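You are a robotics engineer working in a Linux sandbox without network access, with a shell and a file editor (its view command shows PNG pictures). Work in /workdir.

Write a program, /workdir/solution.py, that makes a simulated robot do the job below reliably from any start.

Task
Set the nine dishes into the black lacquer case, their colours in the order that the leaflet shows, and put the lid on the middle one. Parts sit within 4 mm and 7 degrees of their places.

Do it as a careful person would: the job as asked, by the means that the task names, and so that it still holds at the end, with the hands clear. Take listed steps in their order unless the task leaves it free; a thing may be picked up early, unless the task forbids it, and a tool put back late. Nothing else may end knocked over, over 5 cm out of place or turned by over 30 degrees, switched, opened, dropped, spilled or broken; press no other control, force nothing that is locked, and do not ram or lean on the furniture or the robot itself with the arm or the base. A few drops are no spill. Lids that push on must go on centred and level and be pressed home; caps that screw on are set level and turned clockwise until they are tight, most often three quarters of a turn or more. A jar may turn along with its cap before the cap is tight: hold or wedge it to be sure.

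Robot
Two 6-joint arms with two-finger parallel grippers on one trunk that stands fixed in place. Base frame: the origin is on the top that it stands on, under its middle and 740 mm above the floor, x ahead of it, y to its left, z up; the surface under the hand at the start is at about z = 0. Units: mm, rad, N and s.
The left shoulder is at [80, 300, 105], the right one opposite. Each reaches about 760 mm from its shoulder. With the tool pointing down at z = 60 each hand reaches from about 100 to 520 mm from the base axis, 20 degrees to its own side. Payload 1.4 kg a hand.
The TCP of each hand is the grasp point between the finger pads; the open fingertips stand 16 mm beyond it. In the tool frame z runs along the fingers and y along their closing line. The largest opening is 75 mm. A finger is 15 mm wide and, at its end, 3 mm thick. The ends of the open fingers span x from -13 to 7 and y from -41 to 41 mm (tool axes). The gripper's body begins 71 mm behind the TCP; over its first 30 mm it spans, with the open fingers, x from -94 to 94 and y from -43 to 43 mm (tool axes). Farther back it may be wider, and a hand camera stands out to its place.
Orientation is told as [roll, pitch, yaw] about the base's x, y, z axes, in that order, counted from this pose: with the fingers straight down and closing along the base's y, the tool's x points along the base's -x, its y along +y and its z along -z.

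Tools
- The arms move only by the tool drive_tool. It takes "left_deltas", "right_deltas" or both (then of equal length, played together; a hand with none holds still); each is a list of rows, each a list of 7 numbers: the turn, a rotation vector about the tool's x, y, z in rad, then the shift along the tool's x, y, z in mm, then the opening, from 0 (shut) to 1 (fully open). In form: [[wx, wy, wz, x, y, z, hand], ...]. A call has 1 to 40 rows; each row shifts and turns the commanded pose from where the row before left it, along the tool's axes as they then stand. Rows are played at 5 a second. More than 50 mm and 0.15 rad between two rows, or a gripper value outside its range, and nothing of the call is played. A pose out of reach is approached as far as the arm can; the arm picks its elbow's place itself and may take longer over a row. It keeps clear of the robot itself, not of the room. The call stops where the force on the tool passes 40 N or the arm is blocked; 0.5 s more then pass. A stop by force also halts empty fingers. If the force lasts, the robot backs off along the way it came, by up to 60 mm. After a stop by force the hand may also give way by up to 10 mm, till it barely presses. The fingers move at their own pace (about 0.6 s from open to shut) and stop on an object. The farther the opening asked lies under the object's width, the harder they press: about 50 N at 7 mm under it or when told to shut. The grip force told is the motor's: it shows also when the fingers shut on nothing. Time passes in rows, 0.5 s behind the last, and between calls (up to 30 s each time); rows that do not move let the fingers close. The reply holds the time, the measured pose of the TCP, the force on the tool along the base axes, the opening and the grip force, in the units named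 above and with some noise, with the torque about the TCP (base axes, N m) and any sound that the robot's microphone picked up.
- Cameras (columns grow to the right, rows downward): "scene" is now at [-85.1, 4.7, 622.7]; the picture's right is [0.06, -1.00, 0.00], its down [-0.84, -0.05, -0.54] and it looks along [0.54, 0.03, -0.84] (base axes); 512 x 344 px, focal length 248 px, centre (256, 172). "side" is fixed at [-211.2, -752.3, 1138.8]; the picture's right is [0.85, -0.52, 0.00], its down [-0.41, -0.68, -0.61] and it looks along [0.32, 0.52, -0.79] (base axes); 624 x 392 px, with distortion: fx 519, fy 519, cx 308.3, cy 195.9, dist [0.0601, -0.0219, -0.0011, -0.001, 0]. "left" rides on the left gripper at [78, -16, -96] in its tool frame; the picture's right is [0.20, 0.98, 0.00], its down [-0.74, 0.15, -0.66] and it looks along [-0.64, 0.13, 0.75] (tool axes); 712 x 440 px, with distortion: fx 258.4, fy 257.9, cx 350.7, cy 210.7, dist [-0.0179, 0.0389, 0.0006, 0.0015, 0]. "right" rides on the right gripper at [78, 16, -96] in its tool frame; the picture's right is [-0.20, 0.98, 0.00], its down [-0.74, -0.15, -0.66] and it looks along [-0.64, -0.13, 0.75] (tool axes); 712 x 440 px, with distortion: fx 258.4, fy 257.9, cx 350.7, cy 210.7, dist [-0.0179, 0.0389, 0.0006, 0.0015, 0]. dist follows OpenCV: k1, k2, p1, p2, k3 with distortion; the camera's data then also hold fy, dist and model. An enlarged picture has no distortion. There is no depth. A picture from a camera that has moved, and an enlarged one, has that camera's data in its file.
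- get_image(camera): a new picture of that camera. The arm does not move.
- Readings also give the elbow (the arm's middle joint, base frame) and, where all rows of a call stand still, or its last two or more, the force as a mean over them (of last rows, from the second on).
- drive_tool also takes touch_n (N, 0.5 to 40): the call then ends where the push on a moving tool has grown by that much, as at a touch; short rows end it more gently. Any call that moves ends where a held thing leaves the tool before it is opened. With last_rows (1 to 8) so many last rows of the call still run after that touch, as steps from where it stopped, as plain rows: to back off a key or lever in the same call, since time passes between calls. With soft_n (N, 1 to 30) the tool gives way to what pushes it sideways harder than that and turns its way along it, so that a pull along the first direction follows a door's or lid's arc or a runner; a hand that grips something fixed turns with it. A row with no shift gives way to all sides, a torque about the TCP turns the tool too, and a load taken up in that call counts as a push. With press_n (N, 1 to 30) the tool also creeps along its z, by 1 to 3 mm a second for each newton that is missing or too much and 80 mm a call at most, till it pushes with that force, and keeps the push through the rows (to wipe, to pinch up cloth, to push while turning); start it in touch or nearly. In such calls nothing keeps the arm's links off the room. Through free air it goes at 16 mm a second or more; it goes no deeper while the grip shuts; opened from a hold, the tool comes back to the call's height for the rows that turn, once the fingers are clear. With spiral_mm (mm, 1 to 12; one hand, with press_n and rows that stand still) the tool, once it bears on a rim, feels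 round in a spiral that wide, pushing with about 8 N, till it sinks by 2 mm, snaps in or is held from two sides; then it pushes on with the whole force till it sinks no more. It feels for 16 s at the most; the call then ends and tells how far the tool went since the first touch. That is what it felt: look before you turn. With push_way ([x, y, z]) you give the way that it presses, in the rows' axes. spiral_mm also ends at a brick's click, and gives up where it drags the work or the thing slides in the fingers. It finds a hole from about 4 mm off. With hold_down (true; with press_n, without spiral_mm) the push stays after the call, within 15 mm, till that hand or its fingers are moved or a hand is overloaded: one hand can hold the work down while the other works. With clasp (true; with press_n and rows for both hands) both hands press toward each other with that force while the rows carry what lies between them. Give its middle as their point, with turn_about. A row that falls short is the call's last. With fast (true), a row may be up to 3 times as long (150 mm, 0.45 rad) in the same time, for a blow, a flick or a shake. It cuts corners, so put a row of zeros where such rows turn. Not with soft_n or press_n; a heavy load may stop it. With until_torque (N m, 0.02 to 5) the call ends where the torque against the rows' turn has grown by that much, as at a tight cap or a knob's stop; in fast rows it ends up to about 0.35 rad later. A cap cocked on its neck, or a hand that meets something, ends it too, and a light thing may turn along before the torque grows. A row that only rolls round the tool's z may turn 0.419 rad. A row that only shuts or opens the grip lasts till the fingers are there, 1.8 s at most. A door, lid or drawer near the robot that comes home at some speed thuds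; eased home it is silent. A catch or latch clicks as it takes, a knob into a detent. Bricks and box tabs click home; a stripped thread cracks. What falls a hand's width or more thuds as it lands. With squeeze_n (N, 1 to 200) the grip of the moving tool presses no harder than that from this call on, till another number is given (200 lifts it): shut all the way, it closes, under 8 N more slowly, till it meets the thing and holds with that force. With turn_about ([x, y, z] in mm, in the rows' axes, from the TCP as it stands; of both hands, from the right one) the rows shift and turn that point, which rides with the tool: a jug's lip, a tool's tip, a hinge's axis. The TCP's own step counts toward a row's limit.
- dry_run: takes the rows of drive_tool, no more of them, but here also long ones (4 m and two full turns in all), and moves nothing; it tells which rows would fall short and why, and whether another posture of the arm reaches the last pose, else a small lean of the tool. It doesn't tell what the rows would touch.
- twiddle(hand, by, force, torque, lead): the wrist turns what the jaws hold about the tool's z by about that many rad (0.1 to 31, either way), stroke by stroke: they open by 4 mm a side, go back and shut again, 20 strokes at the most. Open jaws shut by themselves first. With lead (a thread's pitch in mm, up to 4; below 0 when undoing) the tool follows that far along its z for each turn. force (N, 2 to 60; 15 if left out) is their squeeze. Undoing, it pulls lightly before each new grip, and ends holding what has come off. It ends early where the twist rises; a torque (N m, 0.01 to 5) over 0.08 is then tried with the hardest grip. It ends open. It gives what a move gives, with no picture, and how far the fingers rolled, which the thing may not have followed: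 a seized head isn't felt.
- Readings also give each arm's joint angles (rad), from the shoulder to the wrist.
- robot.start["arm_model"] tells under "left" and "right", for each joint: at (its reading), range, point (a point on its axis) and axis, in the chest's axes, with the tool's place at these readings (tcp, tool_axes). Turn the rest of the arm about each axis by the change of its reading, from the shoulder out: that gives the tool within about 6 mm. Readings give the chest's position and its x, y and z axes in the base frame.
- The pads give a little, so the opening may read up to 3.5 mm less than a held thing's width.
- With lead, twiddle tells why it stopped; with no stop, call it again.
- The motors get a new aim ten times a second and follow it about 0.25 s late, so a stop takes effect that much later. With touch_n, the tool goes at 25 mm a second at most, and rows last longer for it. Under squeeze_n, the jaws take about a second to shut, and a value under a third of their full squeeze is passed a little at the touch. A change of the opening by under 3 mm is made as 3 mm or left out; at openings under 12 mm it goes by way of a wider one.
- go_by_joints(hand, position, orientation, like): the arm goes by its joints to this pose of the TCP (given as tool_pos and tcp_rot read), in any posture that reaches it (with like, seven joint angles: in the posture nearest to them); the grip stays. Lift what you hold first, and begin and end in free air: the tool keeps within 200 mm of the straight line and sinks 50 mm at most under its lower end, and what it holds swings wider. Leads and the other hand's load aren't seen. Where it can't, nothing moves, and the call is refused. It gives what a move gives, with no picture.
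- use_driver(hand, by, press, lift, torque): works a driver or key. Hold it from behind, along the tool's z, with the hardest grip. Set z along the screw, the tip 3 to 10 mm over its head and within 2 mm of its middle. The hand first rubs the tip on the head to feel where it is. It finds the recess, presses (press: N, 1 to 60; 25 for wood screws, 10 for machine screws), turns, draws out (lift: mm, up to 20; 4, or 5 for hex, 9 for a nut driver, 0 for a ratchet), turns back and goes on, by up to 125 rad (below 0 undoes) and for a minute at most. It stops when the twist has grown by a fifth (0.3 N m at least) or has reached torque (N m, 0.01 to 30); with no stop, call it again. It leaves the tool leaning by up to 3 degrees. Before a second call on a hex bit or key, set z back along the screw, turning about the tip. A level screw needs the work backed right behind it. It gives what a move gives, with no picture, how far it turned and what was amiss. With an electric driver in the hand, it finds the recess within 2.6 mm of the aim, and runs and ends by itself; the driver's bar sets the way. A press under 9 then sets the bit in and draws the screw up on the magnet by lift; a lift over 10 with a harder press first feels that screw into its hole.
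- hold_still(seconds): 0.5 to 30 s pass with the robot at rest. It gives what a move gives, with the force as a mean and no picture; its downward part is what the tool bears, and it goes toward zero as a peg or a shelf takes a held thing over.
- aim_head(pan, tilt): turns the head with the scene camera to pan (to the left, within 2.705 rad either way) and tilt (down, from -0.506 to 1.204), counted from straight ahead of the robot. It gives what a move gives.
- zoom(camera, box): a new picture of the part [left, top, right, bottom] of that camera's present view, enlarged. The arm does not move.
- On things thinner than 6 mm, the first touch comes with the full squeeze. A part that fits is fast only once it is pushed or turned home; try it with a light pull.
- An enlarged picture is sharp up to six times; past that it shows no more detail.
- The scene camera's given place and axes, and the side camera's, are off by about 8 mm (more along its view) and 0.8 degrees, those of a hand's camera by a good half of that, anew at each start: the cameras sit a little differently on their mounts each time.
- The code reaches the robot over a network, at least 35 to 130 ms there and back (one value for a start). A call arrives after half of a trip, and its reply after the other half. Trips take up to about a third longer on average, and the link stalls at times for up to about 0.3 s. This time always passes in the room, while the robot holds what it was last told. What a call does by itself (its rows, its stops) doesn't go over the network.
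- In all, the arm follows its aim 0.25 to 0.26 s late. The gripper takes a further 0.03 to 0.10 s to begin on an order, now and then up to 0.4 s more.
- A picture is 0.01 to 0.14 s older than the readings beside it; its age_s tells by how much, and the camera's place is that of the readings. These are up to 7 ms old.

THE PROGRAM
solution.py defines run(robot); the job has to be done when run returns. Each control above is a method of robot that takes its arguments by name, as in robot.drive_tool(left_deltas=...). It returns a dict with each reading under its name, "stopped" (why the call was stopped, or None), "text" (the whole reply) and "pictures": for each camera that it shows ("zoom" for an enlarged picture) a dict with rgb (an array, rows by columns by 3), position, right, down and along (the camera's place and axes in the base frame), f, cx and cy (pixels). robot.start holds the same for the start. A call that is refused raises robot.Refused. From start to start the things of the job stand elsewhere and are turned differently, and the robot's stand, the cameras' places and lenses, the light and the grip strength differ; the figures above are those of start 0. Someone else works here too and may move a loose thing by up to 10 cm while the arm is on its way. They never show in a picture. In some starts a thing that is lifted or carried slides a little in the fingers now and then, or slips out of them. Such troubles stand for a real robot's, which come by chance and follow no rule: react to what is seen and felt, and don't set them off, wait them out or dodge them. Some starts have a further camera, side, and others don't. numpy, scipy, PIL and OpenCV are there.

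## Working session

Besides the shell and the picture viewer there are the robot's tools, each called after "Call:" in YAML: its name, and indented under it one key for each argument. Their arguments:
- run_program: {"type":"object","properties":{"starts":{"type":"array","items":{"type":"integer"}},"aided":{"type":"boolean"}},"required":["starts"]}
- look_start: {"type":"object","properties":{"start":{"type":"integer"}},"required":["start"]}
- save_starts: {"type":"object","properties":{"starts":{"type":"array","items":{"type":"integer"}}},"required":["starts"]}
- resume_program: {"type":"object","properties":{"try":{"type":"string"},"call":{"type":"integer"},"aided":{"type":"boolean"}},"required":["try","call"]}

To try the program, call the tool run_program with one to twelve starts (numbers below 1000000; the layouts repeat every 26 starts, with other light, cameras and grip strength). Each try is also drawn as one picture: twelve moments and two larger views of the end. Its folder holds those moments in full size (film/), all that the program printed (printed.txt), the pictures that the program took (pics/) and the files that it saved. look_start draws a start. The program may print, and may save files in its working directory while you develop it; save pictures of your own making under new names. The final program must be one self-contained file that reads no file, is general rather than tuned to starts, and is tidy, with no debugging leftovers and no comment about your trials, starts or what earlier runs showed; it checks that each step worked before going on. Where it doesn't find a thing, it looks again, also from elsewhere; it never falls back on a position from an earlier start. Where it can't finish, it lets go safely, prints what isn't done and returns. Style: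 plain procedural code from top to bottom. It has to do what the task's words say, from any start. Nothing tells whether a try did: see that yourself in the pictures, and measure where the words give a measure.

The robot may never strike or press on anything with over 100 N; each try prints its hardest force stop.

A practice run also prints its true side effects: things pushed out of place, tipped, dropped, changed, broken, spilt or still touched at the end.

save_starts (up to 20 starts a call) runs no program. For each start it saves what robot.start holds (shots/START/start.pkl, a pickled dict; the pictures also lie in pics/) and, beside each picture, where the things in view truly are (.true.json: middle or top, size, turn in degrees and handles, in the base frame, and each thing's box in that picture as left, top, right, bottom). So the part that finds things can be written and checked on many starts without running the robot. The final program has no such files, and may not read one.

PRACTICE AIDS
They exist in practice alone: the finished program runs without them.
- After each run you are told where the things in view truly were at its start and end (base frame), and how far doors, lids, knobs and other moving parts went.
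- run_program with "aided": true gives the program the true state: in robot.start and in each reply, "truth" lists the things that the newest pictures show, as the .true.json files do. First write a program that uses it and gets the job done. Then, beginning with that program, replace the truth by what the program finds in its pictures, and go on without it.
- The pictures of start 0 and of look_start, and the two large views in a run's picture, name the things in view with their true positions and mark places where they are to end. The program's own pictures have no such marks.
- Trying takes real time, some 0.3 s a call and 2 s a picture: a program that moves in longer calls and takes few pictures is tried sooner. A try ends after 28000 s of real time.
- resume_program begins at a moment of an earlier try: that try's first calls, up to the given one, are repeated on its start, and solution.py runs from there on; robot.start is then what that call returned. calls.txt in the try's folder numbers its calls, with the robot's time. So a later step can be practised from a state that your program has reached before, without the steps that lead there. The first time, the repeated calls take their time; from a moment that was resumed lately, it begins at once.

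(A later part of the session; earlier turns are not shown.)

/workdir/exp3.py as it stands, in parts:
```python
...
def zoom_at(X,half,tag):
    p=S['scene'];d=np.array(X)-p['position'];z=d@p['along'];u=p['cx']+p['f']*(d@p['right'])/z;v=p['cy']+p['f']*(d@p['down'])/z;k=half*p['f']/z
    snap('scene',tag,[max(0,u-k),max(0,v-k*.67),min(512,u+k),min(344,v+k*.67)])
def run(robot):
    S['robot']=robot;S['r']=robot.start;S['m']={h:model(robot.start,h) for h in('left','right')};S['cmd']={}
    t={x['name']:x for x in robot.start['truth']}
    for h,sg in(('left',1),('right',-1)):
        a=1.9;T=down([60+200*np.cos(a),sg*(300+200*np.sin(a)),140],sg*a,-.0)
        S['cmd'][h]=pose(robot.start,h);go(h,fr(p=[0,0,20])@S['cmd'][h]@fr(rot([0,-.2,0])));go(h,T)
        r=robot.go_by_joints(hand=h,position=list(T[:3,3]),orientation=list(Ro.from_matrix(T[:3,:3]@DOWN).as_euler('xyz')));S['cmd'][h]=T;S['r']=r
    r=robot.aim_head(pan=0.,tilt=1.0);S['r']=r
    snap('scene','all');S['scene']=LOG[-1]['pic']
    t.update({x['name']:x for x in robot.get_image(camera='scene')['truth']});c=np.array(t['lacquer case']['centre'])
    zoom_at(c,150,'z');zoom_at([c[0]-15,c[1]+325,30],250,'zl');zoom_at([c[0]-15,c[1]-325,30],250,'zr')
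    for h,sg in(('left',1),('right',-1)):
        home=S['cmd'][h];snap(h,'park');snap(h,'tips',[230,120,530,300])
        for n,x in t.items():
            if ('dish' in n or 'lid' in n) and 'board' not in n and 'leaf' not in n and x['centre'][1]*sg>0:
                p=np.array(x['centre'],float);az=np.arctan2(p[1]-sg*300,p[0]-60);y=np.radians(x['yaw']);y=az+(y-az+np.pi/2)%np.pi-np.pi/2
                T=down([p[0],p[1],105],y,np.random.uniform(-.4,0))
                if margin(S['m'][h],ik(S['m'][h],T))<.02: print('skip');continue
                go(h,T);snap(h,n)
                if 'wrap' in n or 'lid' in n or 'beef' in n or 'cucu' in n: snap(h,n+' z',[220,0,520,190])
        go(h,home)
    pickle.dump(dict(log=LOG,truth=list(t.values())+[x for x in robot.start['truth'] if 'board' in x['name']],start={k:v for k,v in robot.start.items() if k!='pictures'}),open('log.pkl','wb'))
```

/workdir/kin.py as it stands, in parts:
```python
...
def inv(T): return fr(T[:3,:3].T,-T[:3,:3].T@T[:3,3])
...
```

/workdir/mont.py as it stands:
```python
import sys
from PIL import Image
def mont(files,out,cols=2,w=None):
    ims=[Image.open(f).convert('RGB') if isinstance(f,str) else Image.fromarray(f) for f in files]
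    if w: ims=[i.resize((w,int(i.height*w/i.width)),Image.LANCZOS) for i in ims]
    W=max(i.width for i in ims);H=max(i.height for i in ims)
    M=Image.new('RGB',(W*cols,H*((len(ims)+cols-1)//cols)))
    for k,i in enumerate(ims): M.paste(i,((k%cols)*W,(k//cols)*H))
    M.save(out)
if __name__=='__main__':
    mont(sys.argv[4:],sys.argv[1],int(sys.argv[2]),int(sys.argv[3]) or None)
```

View /workdir/m1.png

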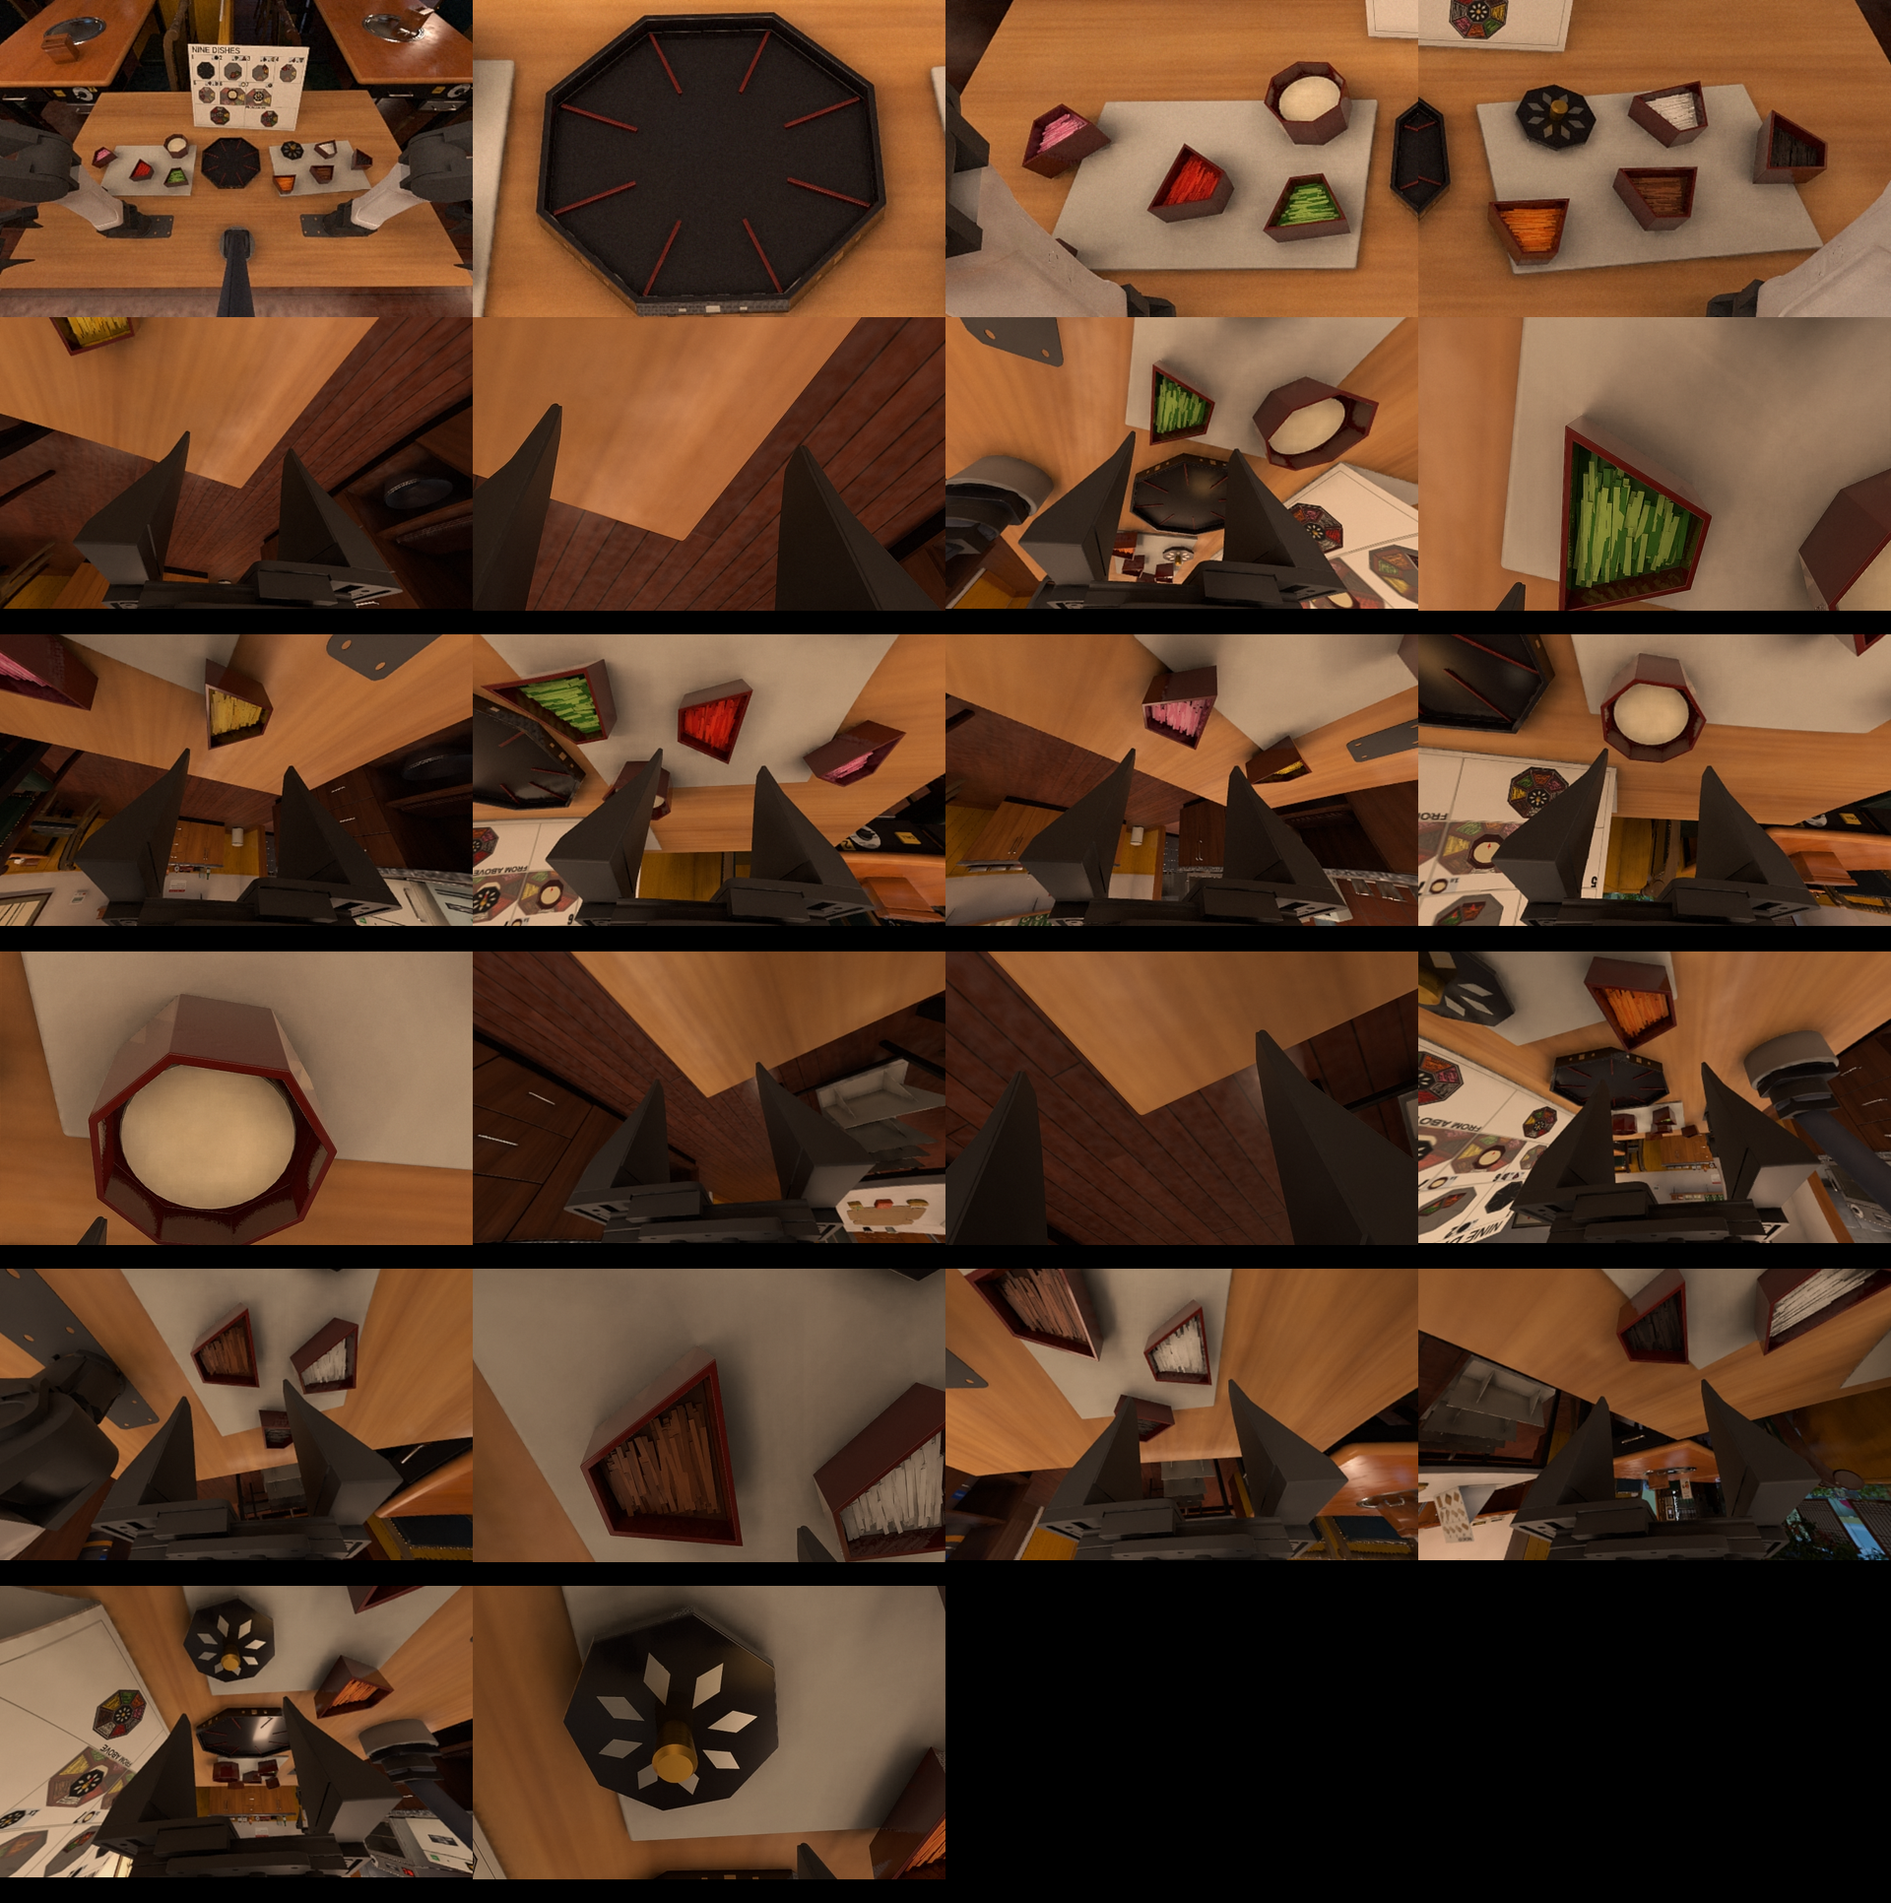

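```bash
mkdir -p /workdir/src; cd /workdir/src; cat > a_head.py <<'E'
"""Set nine dishes into the lacquer case as the leaflet shows, and put the lid on the middle one.

Poses are 4 x 4 matrices, lengths are in mm and angles in rad. A thing's own frame stands on the
middle of its underside; a ring dish's y axis points at its narrow end.
"""
import cv2
import numpy as np
from scipy.ndimage import gaussian_filter1d, maximum_filter
from scipy.optimize import linear_sum_assignment
from scipy.spatial import ConvexHull
from scipy.spatial.transform import Rotation

UP = np.array([0.0, 0.0, 1.0])
EIGHTH = np.pi / 4


# ---------------------------------------------------------------- poses

def turn(vector):
    """The rotation matrix of a rotation vector."""
    return cv2.Rodrigues(np.asarray(vector, float))[0]


def turn_of(matrix):
    """The rotation vector of a rotation matrix or pose."""
    return Rotation.from_matrix(matrix[:3, :3]).as_rotvec()


def frame(place=(0, 0, 0), axes=None):
    pose = np.eye(4)
    pose[:3, 3] = place
    if axes is not None:
        pose[:3, :3] = axes
    return pose


def upright(place, yaw):
    return frame(place, turn([0, 0, yaw]))


def inverse(pose):
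    return frame(-pose[:3, :3].T @ pose[:3, 3], pose[:3, :3].T)


def carry(pose, points):
    return np.asarray(points) @ pose[:3, :3].T + pose[:3, 3]


def nudged(pose, step):
    """The pose after a shift and a turn along its own axes."""
    return pose @ frame(step[:3], turn(step[3:]))


def step_between(start, end):
    change = inverse(start) @ end
    return np.r_[change[:3, 3], turn_of(change)]


def yaw_of(pose):
    return np.arctan2(pose[1, 0] - pose[0, 1], pose[0, 0] + pose[1, 1])


def lean_of(pose):
    return np.arccos(np.clip(pose[2, 2], -1, 1))


def wrapped(angle, period=2 * np.pi):
    return (angle + period / 2) % period - period / 2


def unit(vector):
    return vector / (np.linalg.norm(vector, axis=-1, keepdims=True) + 1e-12)


E
cat > c_vision.py <<'E'
# ---------------------------------------------------------------- fitting shapes to pictures

def view_of(picture, pose=None):
    """A picture made ready for fitting; pose is where its camera is believed to be."""
    if pose is None:
        axes = np.c_[picture["right"], picture["down"], picture["along"]]
        pose = frame(picture["position"], Rotation.from_matrix(axes).as_matrix())
    rgb = picture["rgb"].astype(np.float32)
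    gain = np.clip(170 / np.percentile(rgb[::4, ::4, 0], 90), 0.8, 1.8)
    return {"pose": pose, "tone": 16 * np.sqrt(gain * rgb + 2), "rgb": rgb,
            "focal": np.array([picture["f"], picture.get("fy", picture["f"])]),
            "centre": np.array([picture["cx"], picture["cy"]]) - 0.5,
            "dist": picture.get("dist", np.zeros(5)), "blocks": []}


def project(view, points):
    """The pixels of points of the base frame; those behind the camera land far outside."""
    local = carry(inverse(view["pose"]), points)
    x, y = np.moveaxis(np.clip(local[..., :2] / np.maximum(local[..., 2:], 1), -3, 3), -1, 0)
    k1, k2, p1, p2, k3 = view["dist"]
    r = x * x + y * y
    grow = 1 + r * (k1 + r * (k2 + r * k3))
    flat = np.stack([x * grow + 2 * p1 * x * y + p2 * (r + 2 * x * x),
                     y * grow + 2 * p2 * x * y + p1 * (r + 2 * y * y)], -1)
    return view["centre"] + view["focal"] * flat


def point_under(view, pixel, height):
    """Where the ray of a pixel meets the level plane at that height."""
    ray = view["pose"][:3, :3] @ np.r_[(np.asarray(pixel) - view["centre"]) / view["focal"], 1]
    return view["pose"][:3, 3] + ray * (height - view["pose"][2, 3]) / ray[2]


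def in_picture(view, pixels, border=2):
    rows, columns = view["rgb"].shape[:2]
    return np.all((pixels > border) & (pixels < [columns - 1 - border, rows - 1 - border]), -1)


def sample(image, pixels):
    grid = pixels.reshape(len(pixels), -1, 2).astype(np.float32)
    found = cv2.remap(image, grid, None, cv2.INTER_LINEAR, borderMode=cv2.BORDER_REPLICATE)
    return found.reshape(pixels.shape[:-1] + image.shape[2:])


def hidden(eye, points, blocks):
    """Which points lie behind or within one of the convex blocks, each given by its planes."""
    covered = np.zeros(len(points), bool)
    for planes in blocks:
        at_eye = planes[:, :3] @ eye + planes[:, 3]
        rate = (points - eye) @ planes[:, :3].T
        crossing = -at_eye / np.where(np.abs(rate) < 1e-9, 1e-9, rate)
        enters = np.where(rate < 0, crossing, 0).max(1)
        leaves = np.where(rate >= 0, crossing, 1).min(1)
        covered |= enters < leaves
    return covered


def visible_edges(view, shape, pose):
    """The pieces of a shape's edges that the camera can see."""
    edges, eye = shape["edges"], view["pose"][:3, 3]
    blocks = view["blocks"] + blocks_at(shape, pose)
    seen = np.ones(len(edges["a"]), bool)
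    for end in "ab":
        points = carry(pose, edges[end])
        seen &= in_picture(view, project(view, points)) & ~hidden(eye, points, blocks)
    towards = unit(carry(inverse(pose), eye) - edges["a"])
    seen &= (towards * edges["face"]).sum(1) > 0.2
    seen &= np.abs((towards * unit(edges["b"] - edges["a"])).sum(1)) < 0.95
    return {key: value[seen] for key, value in edges.items()}


def edge_profiles(view, edges, pose, reach, spacing):
    """How well the picture answers each piece of edge at offsets across it, up to reach pixels."""
    middle = (edges["a"] + edges["b"]) / 2
    a, b, m, aside = (project(view, carry(pose, points))
                      for points in (edges["a"], edges["b"], middle, middle + edges["across"]))
    normal = unit(b - a)[:, ::-1] * [1, -1]
    scale = ((aside - m) * normal).sum(1)
    normal *= np.where(scale < 0, -1, 1)[:, None]
    half = np.abs(scale) * edges["width"] / 2
    half = np.where(half > 0, np.maximum(half, 1.0), 0)
    count = int((reach + half.max() + 4) / spacing)
    offsets = np.arange(-count, count + 1) * spacing
    line = m[:, None] + (b - a)[:, None] * np.linspace(-0.5, 0.5, 9)[:, None]
    tone = sample(view["tone"], line[:, None] + (normal[:, None] * offsets[:, None])[:, :, None]).mean(2)
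    slope = gaussian_filter1d(tone, 0.7 / spacing, axis=1, order=1) / spacing
    steep = np.linalg.norm(slope, axis=2)
    sharp = steep / (steep + 6)
    colour = tone ** 2 / 256
    red = colour @ [1, -2, 1] / (colour.sum(2) + 30)

    def shifted(values, by):
        index = np.clip(np.arange(len(offsets)) + np.round(by / spacing)[:, None], 0, len(offsets) - 1)
        return np.take_along_axis(values, index.astype(int), 1)

    outer, inner = shifted(sharp, -half), shifted(sharp, half)
    outer = outer * (0.45 + 0.55 * np.clip((red - shifted(red, -half - 2)) / 0.12, 0, 1))
    band = np.clip((red - 0.04) / 0.16, 0, 1) * (outer + inner + 2 * np.sqrt(outer * inner)) / 4
    band *= np.where(half[:, None] > 2.5, 1 - 0.6 * sharp, 1)
    rise = slope.sum(2) / (np.sqrt(3) * steep + 1e-6) * edges["light"][:, None]
    step = sharp * np.where(edges["light"][:, None] == 0, 1, np.clip(0.5 + rise, 0.15, 1))
    answer = np.where(half[:, None] > 0, band, step)
    answer *= in_picture(view, m[:, None] + normal[:, None] * offsets[:, None], 0)
    centre = carry(pose, middle)
    motion = np.concatenate([np.broadcast_to(np.eye(3), (len(m), 3, 3)), np.cross(np.eye(3), middle[:, None])], 1)
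    moved = project(view, centre[:, None] + 1e-3 * motion @ pose[:3, :3].T)
    jacobian = ((moved - m[:, None]) * normal[:, None]).sum(2) / 1e-3
    return {"offsets": offsets, "answer": answer, "steep": steep, "half": half, "jacobian": jacobian}


def search_step(view, shape, pose, prior, spread, share):
    """The best step from pose that many starts find; they are drawn from a share of the spread."""
    edges = visible_edges(view, shape, pose)
    if len(edges["a"]) < 6:
        return np.zeros(6)
    probe = edge_profiles(view, edges, pose, 1, 1.0)["jacobian"] * spread
    reach = float(np.clip(2.5 * share * np.median(np.linalg.norm(probe, axis=1)), 4, 60))
    spacing = 0.5 if reach < 14 else 1.0
    found = edge_profiles(view, edges, pose, reach, spacing)
    offsets, jacobian = found["offsets"], found["jacobian"] * spread
    answer = (found["answer"] ** 2 * edges["weight"][:, None]).astype(np.float32)
    home = step_between(pose, prior) / spread
    pieces = np.arange(len(answer))

    def look_up(table, steps):
        index = np.round((steps @ jacobian.T - offsets[0]) / spacing).astype(int)
        return table[pieces, np.clip(index, 0, len(offsets) - 1)]

    def worth(table, steps):
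        return look_up(table, steps).sum(1) - 0.06 * ((steps - home) ** 2).sum(1)

    steps = np.random.default_rng(0).normal(size=(4000, 6)) * share
    steps[0] = 0
    widths = [width for width in (6.0, 3.5, 2.0, 1.2) if width < reach / 2.5]
    kept = np.zeros((0, 6))
    for width in widths:
        span = int(2.5 * width / spacing)
        near = np.lib.stride_tricks.sliding_window_view(np.pad(answer, ((0, 0), (span, span))), 2 * span + 1, 1)
        near = near * np.exp(-0.5 * (np.arange(-span, span + 1) * spacing / width) ** 2).astype(np.float32)
        pull, target = near.max(2), offsets + (near.argmax(2) - span) * spacing
        kept = np.r_[kept, steps[np.argsort(-worth(pull, steps))[:40]]]
        for _ in range(3):
            weight = look_up(pull, kept) / width ** 2
            normal = (weight[:, None] * jacobian.T) @ jacobian + 0.12 * np.eye(6)
            right = (weight * look_up(target, kept)) @ jacobian + 0.12 * home
            kept = np.linalg.solve(normal, right[..., None])[..., 0]
    return kept[np.argmax(worth(pull, kept))] * spread


def edge_misses(view, edges, pose, window):
    """For each edge near its expected place: the jacobian, how far off it lies and how clear it is."""
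    found = edge_profiles(view, edges, pose, window + 1, 0.25)
    offsets, steep, half = found["offsets"], found["steep"], found["half"]
    peak = (steep >= np.roll(steep, 1, 1)) & (steep > np.roll(steep, -1, 1))
    fit = np.where(np.abs(offsets) <= window, found["answer"], 0).max(1)
    pieces = np.arange(len(half))
    misses, weights = [], []
    for side in (-1, 1):
        away = offsets - side * half[:, None]
        merit = np.sqrt(steep) * peak * np.exp(-0.5 * (away / window) ** 2) * (np.abs(away) < 1.5 * window)
        best = np.clip(merit.argmax(1), 1, len(offsets) - 2)
        before, top, after = (steep[pieces, best + shift] for shift in (-1, 0, 1))
        misses.append(away[pieces, best] + 0.25 * np.clip((before - after) / (2 * (before + after) - 4 * top - 1e-6), -1, 1))
        weights.append((merit.max(1) > 0) * (top / (top + 6)) ** 2 * np.clip(fit / 0.35, 0, 1) * edges["weight"]
                       * np.where(half > 0, 1, 0.5))
    return np.tile(found["jacobian"], (2, 1)), np.concatenate(misses), np.concatenate(weights), fit


def locate(view, shape, prior, shift, lean, yaw=None, rise=None):
    """Fit a shape to a picture, from a prior pose that may be off by about these amounts.

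    Gives the pose, the share of the edges in view that the picture bears out, and the pose's covariance.
    """
    spread = np.array([shift, shift, rise or shift, lean, lean, yaw or lean], float)
    pose = prior
    for share in (1.0, 0.4, 0.15):
        pose = nudged(pose, search_step(view, shape, pose, prior, spread, share))
    for window in (1.8, 1.3, 1.0):
        edges = visible_edges(view, shape, pose)
        if len(edges["a"]) < 6:
            return prior, 0.0, np.diag(spread ** 2)
        jacobian, misses, weights, fit = edge_misses(view, edges, pose, window)
        step, home = np.zeros(6), step_between(pose, prior)
        for _ in range(6):
            weight = weights / (1 + ((misses - jacobian @ step) / (0.4 * window)) ** 2) / EDGE_NOISE ** 2
            normal = (jacobian.T * weight) @ jacobian + np.diag(spread ** -2.0)
            step = np.linalg.solve(normal, jacobian.T @ (weight * misses) + home / spread ** 2)
        pose = nudged(pose, step)
    quality = (np.clip(fit / 0.5, 0, 1) * edges["weight"]).sum() / (edges["weight"].sum() + 2)
    return pose, quality, np.linalg.inv(normal)


E
cat > b_shapes.py <<'E'
# ---------------------------------------------------------------- the shapes of the things

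G = dict(dish_wide=41.0, dish_deep=29.0, dish_narrow=17.0, dish_high=36.0, wall=2.8, bowl=42.0, bowl_high=48.0, bwall=2.8,
         case=106.0, case_high=18.0, floor=4.0, rib_top=6.0, rib_in=52.0, rib_out=105.0, rib=2.3,
         lid=42.0, lid_top=10.0, d0=14.0, d1=23.0, d2=32.0, dw=4.5, knob=8.0)
EDGE_NOISE = 0.6


def octagon(apothem):
    angles = EIGHTH * (np.arange(8) + 0.5)
    return apothem / np.cos(EIGHTH / 2) * np.c_[np.cos(angles), np.sin(angles)]


def at_height(outline, z):
    return np.c_[outline, np.full(len(outline), z)]


def sides_of(outline):
    """The ends and the outward normal of each side of a level, anticlockwise outline."""
    return [(a, b, unit(np.cross(b - a, UP))) for a, b in zip(outline, np.roll(outline, -1, 0))]


def inset(outline, by):
    normals = np.array([normal[:2] for _, _, normal in sides_of(at_height(outline, 0))])
    both = normals + np.roll(normals, 1, 0)
    return outline - by * both / (both * normals).sum(1, keepdims=True)


def prism(outline, low, high):
    return np.r_[at_height(outline, low), at_height(outline, high)]


def planes_of(points):
    return np.unique(ConvexHull(points).equations.round(6), axis=0)


def blocks_at(shape, pose):
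    return [planes @ inverse(pose) for planes in shape["blocks"]]


def edge(a, b, across, face=UP, width=0.0, light=0, weight=1.0, piece=11.0):
    """An edge cut into pieces. It borders the face that lies across from it and looks along face.

    With a width it is the middle of a band of red lacquer; else light tells whether the face is
    lighter (1) or darker (-1) than what lies beside it.
    """
    count = max(1, round(np.linalg.norm(b - a) / piece))
    return [{"a": a + (b - a) * (k + 0.1) / count, "b": a + (b - a) * (k + 0.9) / count, "across": across,
             "face": face, "width": width, "light": light, "weight": weight} for k in range(count)]


def shape_of(pieces, solids, hull):
    """Edges to fit, blocks that hide edges, and the corners of the hull."""
    return {"edges": {key: np.array([piece[key] for piece in pieces], float) for key in pieces[0]},
            "blocks": [planes_of(solid) for solid in solids], "hull": hull}


def dish_shape(outline, height, wall):
    pieces = []
    for a, b, out in sides_of(at_height(inset(outline, wall / 2), height)):
        pieces += edge(a + 2 * unit(b - a), b - 2 * unit(b - a), -out, width=wall)
    for a, b, out in sides_of(at_height(outline, 0)):
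        pieces += edge(a, b, UP, out, weight=0.25)
        pieces += edge(a, a + height * UP, unit(b - a), out, weight=0.2)
        pieces += edge(b, b + height * UP, unit(a - b), out, weight=0.2)
    return shape_of(pieces, [prism(inset(outline, 0.4), 0.4, height - 0.4)], prism(outline, 0, height))


def case_shape():
    pieces, walls = [], []
    for a, b, out in sides_of(at_height(octagon(G["case"]), G["case_high"])):
        pieces += edge(a, b, -out, light=-1, weight=0.7)
        top = np.array([a - 0.4 * out, b - 0.4 * out, a - 4 * out, b - 4 * out])
        walls.append(prism(top[:, :2], 0, G["case_high"] - 0.4))
    for along in unit(at_height(octagon(1), 0)):
        inner, outer = (along * G[key] + UP * G["rib_top"] for key in ("rib_in", "rib_out"))
        aside = np.cross(UP, along)
        pieces += edge(inner, outer, aside, width=G["rib"])
    return shape_of(pieces, walls, prism(octagon(G["case"]), 0, G["case_high"]))


def lid_shape():
    pieces = []
    for a, b, out in sides_of(at_height(octagon(G["lid"]), G["lid_top"])):
        pieces += edge(a, b, -out, light=-1)
    for along in unit(at_height(octagon(1), 0)):
        aside = np.cross(UP, along) * G["dw"]
        inlay = np.array([along * G["d0"], along * G["d1"] - aside, along * G["d2"], along * G["d1"] + aside])
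        for a, b, out in sides_of(inlay + UP * G["lid_top"]):
            pieces += edge(a, b, -out, light=1, weight=0.6)
    return shape_of(pieces, [prism(octagon(G["knob"] + 1), G["lid_top"], 32)], prism(octagon(G["lid"]), 0, G["lid_top"]))


def ring_outline():
    return np.array([[-G["dish_wide"], -G["dish_deep"]], [G["dish_wide"], -G["dish_deep"]],
                     [G["dish_narrow"], G["dish_deep"]], [-G["dish_narrow"], G["dish_deep"]]])


def shapes():
    return {"ring": dish_shape(ring_outline(), G["dish_high"], G["wall"]),
            "bowl": dish_shape(octagon(G["bowl"]), G["bowl_high"], G["bwall"]), "case": case_shape(), "lid": lid_shape()}


E
cd ..; cat > dev.py <<'E'
import glob,pickle,time,sys
for f in ('a_head','b_shapes','c_vision'): exec(compile(open(f'/workdir/src/{f}.py').read(),f,'exec'))
from mont import mont
def drawfit(view,shape,pose,im=None,k=2,col=(0,255,255)):
    if im is None: im=cv2.resize(np.uint8(255*(view['rgb']/255)**.75),None,fx=k,fy=k,interpolation=cv2.INTER_CUBIC)
    e=visible_edges(view,shape,pose)
    for a,b,c,w in zip(e['a'],e['b'],e['across'],e['width']):
        for s in ((-.5,.5) if w else (0,)):
            u=(project(view,carry(pose,np.array([a,a+(b-a)*.6])+s*w*c))+.5)*k-.5
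            cv2.polylines(im,[np.int32(u*16)],False,col,1,cv2.LINE_AA,4)
    return im
def crop(view,shape,pose,im,k=2,size=400):
    u=(project(view,carry(pose,shape['hull']))+.5)*k;c=(u.max(0)+u.min(0))/2;r=(u.max(0)-u.min(0)).max()*.62
    return cv2.warpAffine(im,np.array([[size/2/r,0,size/2-c[0]*size/2/r],[0,size/2/r,size/2-c[1]*size/2/r]]),(size,size),flags=cv2.INTER_CUBIC)
def kind_of(n): return 'case' if 'case' in n else 'lid' if 'lid' in n else 'bowl' if 'wrap' in n else None if ('board' in n or 'leaf' in n or 'grill' in n) else 'ring'
def true_pose(t): return upright([*t['centre'][:2],t['centre'][2]-t['size'][2]/2],np.radians(t['yaw']))
E
cat > t1.py <<'E'
from dev import *
SH=shapes();V=[];ims=[]
for f in sorted(glob.glob('runs/00[67]*/log.pkl')):
    L=pickle.load(open(f,'rb'));T={t['name']:t for t in L['truth']}
    for l in L['log']:
        tag=l['tag'];v=view_of(l['pic'])
        if tag in('case','casez','z'): names=['lacquer case']
        elif tag in('zl','zr'): names=[n for n in T if kind_of(n) in('ring','bowl','lid') and (T[n]['centre'][1]>0)==(tag=='zl')]
        elif tag.replace(' z','') in T: names=[tag.replace(' z','')]
        else: continue
        for n in names:
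            k=kind_of(n);P=true_pose(T[n]);t0=time.time()
            if tag.endswith('z') and l['cam']!='scene': p,q,c=locate(v,SH[k],last,1,.01)
            else: p,q,c=locate(v,SH[k],P,9,.12 if T[n]['tilt'] else .02 if l['cam']=='scene' else .05,.05)
            last=p;d=step_between(P,p)
            V.append(dict(run=f,l=l,n=n,k=k,pose=p,q=q,P=P,tilt=T[n]['tilt']))
            if q<.7 or k=='lid':
                print(len(ims),f[5:16],l['cam'],tag,n,round(q,2),d[:3].round(1),np.degrees(d[3:]).round(1),round(time.time()-t0,2))
                ims.append(crop(v,SH[k],p,drawfit(v,SH[k],p),size=320))
print(len(V),np.percentile([v['q'] for v in V],[10,50,90]))
pickle.dump(V,open('V.pkl','wb'));mont(ims[:30],'m1.png',6)
E
time python3 t1.py
```

```text
0 007_start18 scene zl egg yolk dish 0.43 [  7.2 -16.3  -2.7] [-6.2  6.3  1.7] 0.04
1 007_start18 scene zr inlaid lid 0.68 [ 9.  11.4  6.1] [ 1.2 -0.1  0.1] 0.04
2 007_start18 right inlaid lid inlaid lid 0.64 [5.7 2.2 6. ] [-1.6 -0.5  2.3] 0.05
3 007_start18 right inlaid lid z inlaid lid 0.64 [5.8 2.1 7.1] [-1.9 -0.5  2.4] 0.03
4 007_start2/ scene zr inlaid lid 0.68 [-20.7   3.1   4.8] [ 1.4 -0.7  0.2] 0.04
5 007_start2/ right mushroom dish mushroom dish 0.05 [-3.9 -1.3  1.2] [-0.1 -0.3 -0.1] 0.04
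6 007_start2/ right inlaid lid inlaid lid 0.67 [-18.4   5.1  -0.1] [3.3 2.6 0.3] 0.04
7 007_start2/ right inlaid lid z inlaid lid 0.66 [-18.3   5.    0.7] [3.2 2.8 0.4] 0.03
8 007_start6/ scene zl egg yolk dish 0.62 [ 9.  -0.3 -0.6] [-0.1  0.8  0.1] 0.03
9 007_start6/ scene zr inlaid lid 0.71 [-2.9  3.6 -1.4] [ 1.2 -0.4  0.1] 0.04
10 007_start6/ right inlaid lid inlaid lid 0.67 [-10.3  10.1  -3.2] [ 1.3 -0.4  2.8] 0.04
11 007_start6/ right inlaid lid z inlaid lid 0.65 [-10.2  10.   -2.4] [ 1.2 -0.3  3. ] 0.03
12 007_start8/ scene zl egg yolk dish 0.06 [-0.6 -1.7  0.7] [-0.8  1.   0.1] 0.03
13 007_start8/ scene zr inlaid lid 0.7 [ 2.8  6.5 -1.7] [0.9 0.1 0.6] 0.04
14 007_start8/ right inlaid lid inlaid lid 0.68 [ 1.1 -4.2  0.8] [-2.9 -0.3  2.6] 0.05
15 007_start8/ right inlaid lid z inlaid lid 0.64 [ 1.5 -4.4  1.4] [-2.8  0.3  2.7] 0.03
146 [0.69901259 0.89538616 0.93390653]
real	0m8.950s
user	0m15.655s
sys	0m0.515s
```

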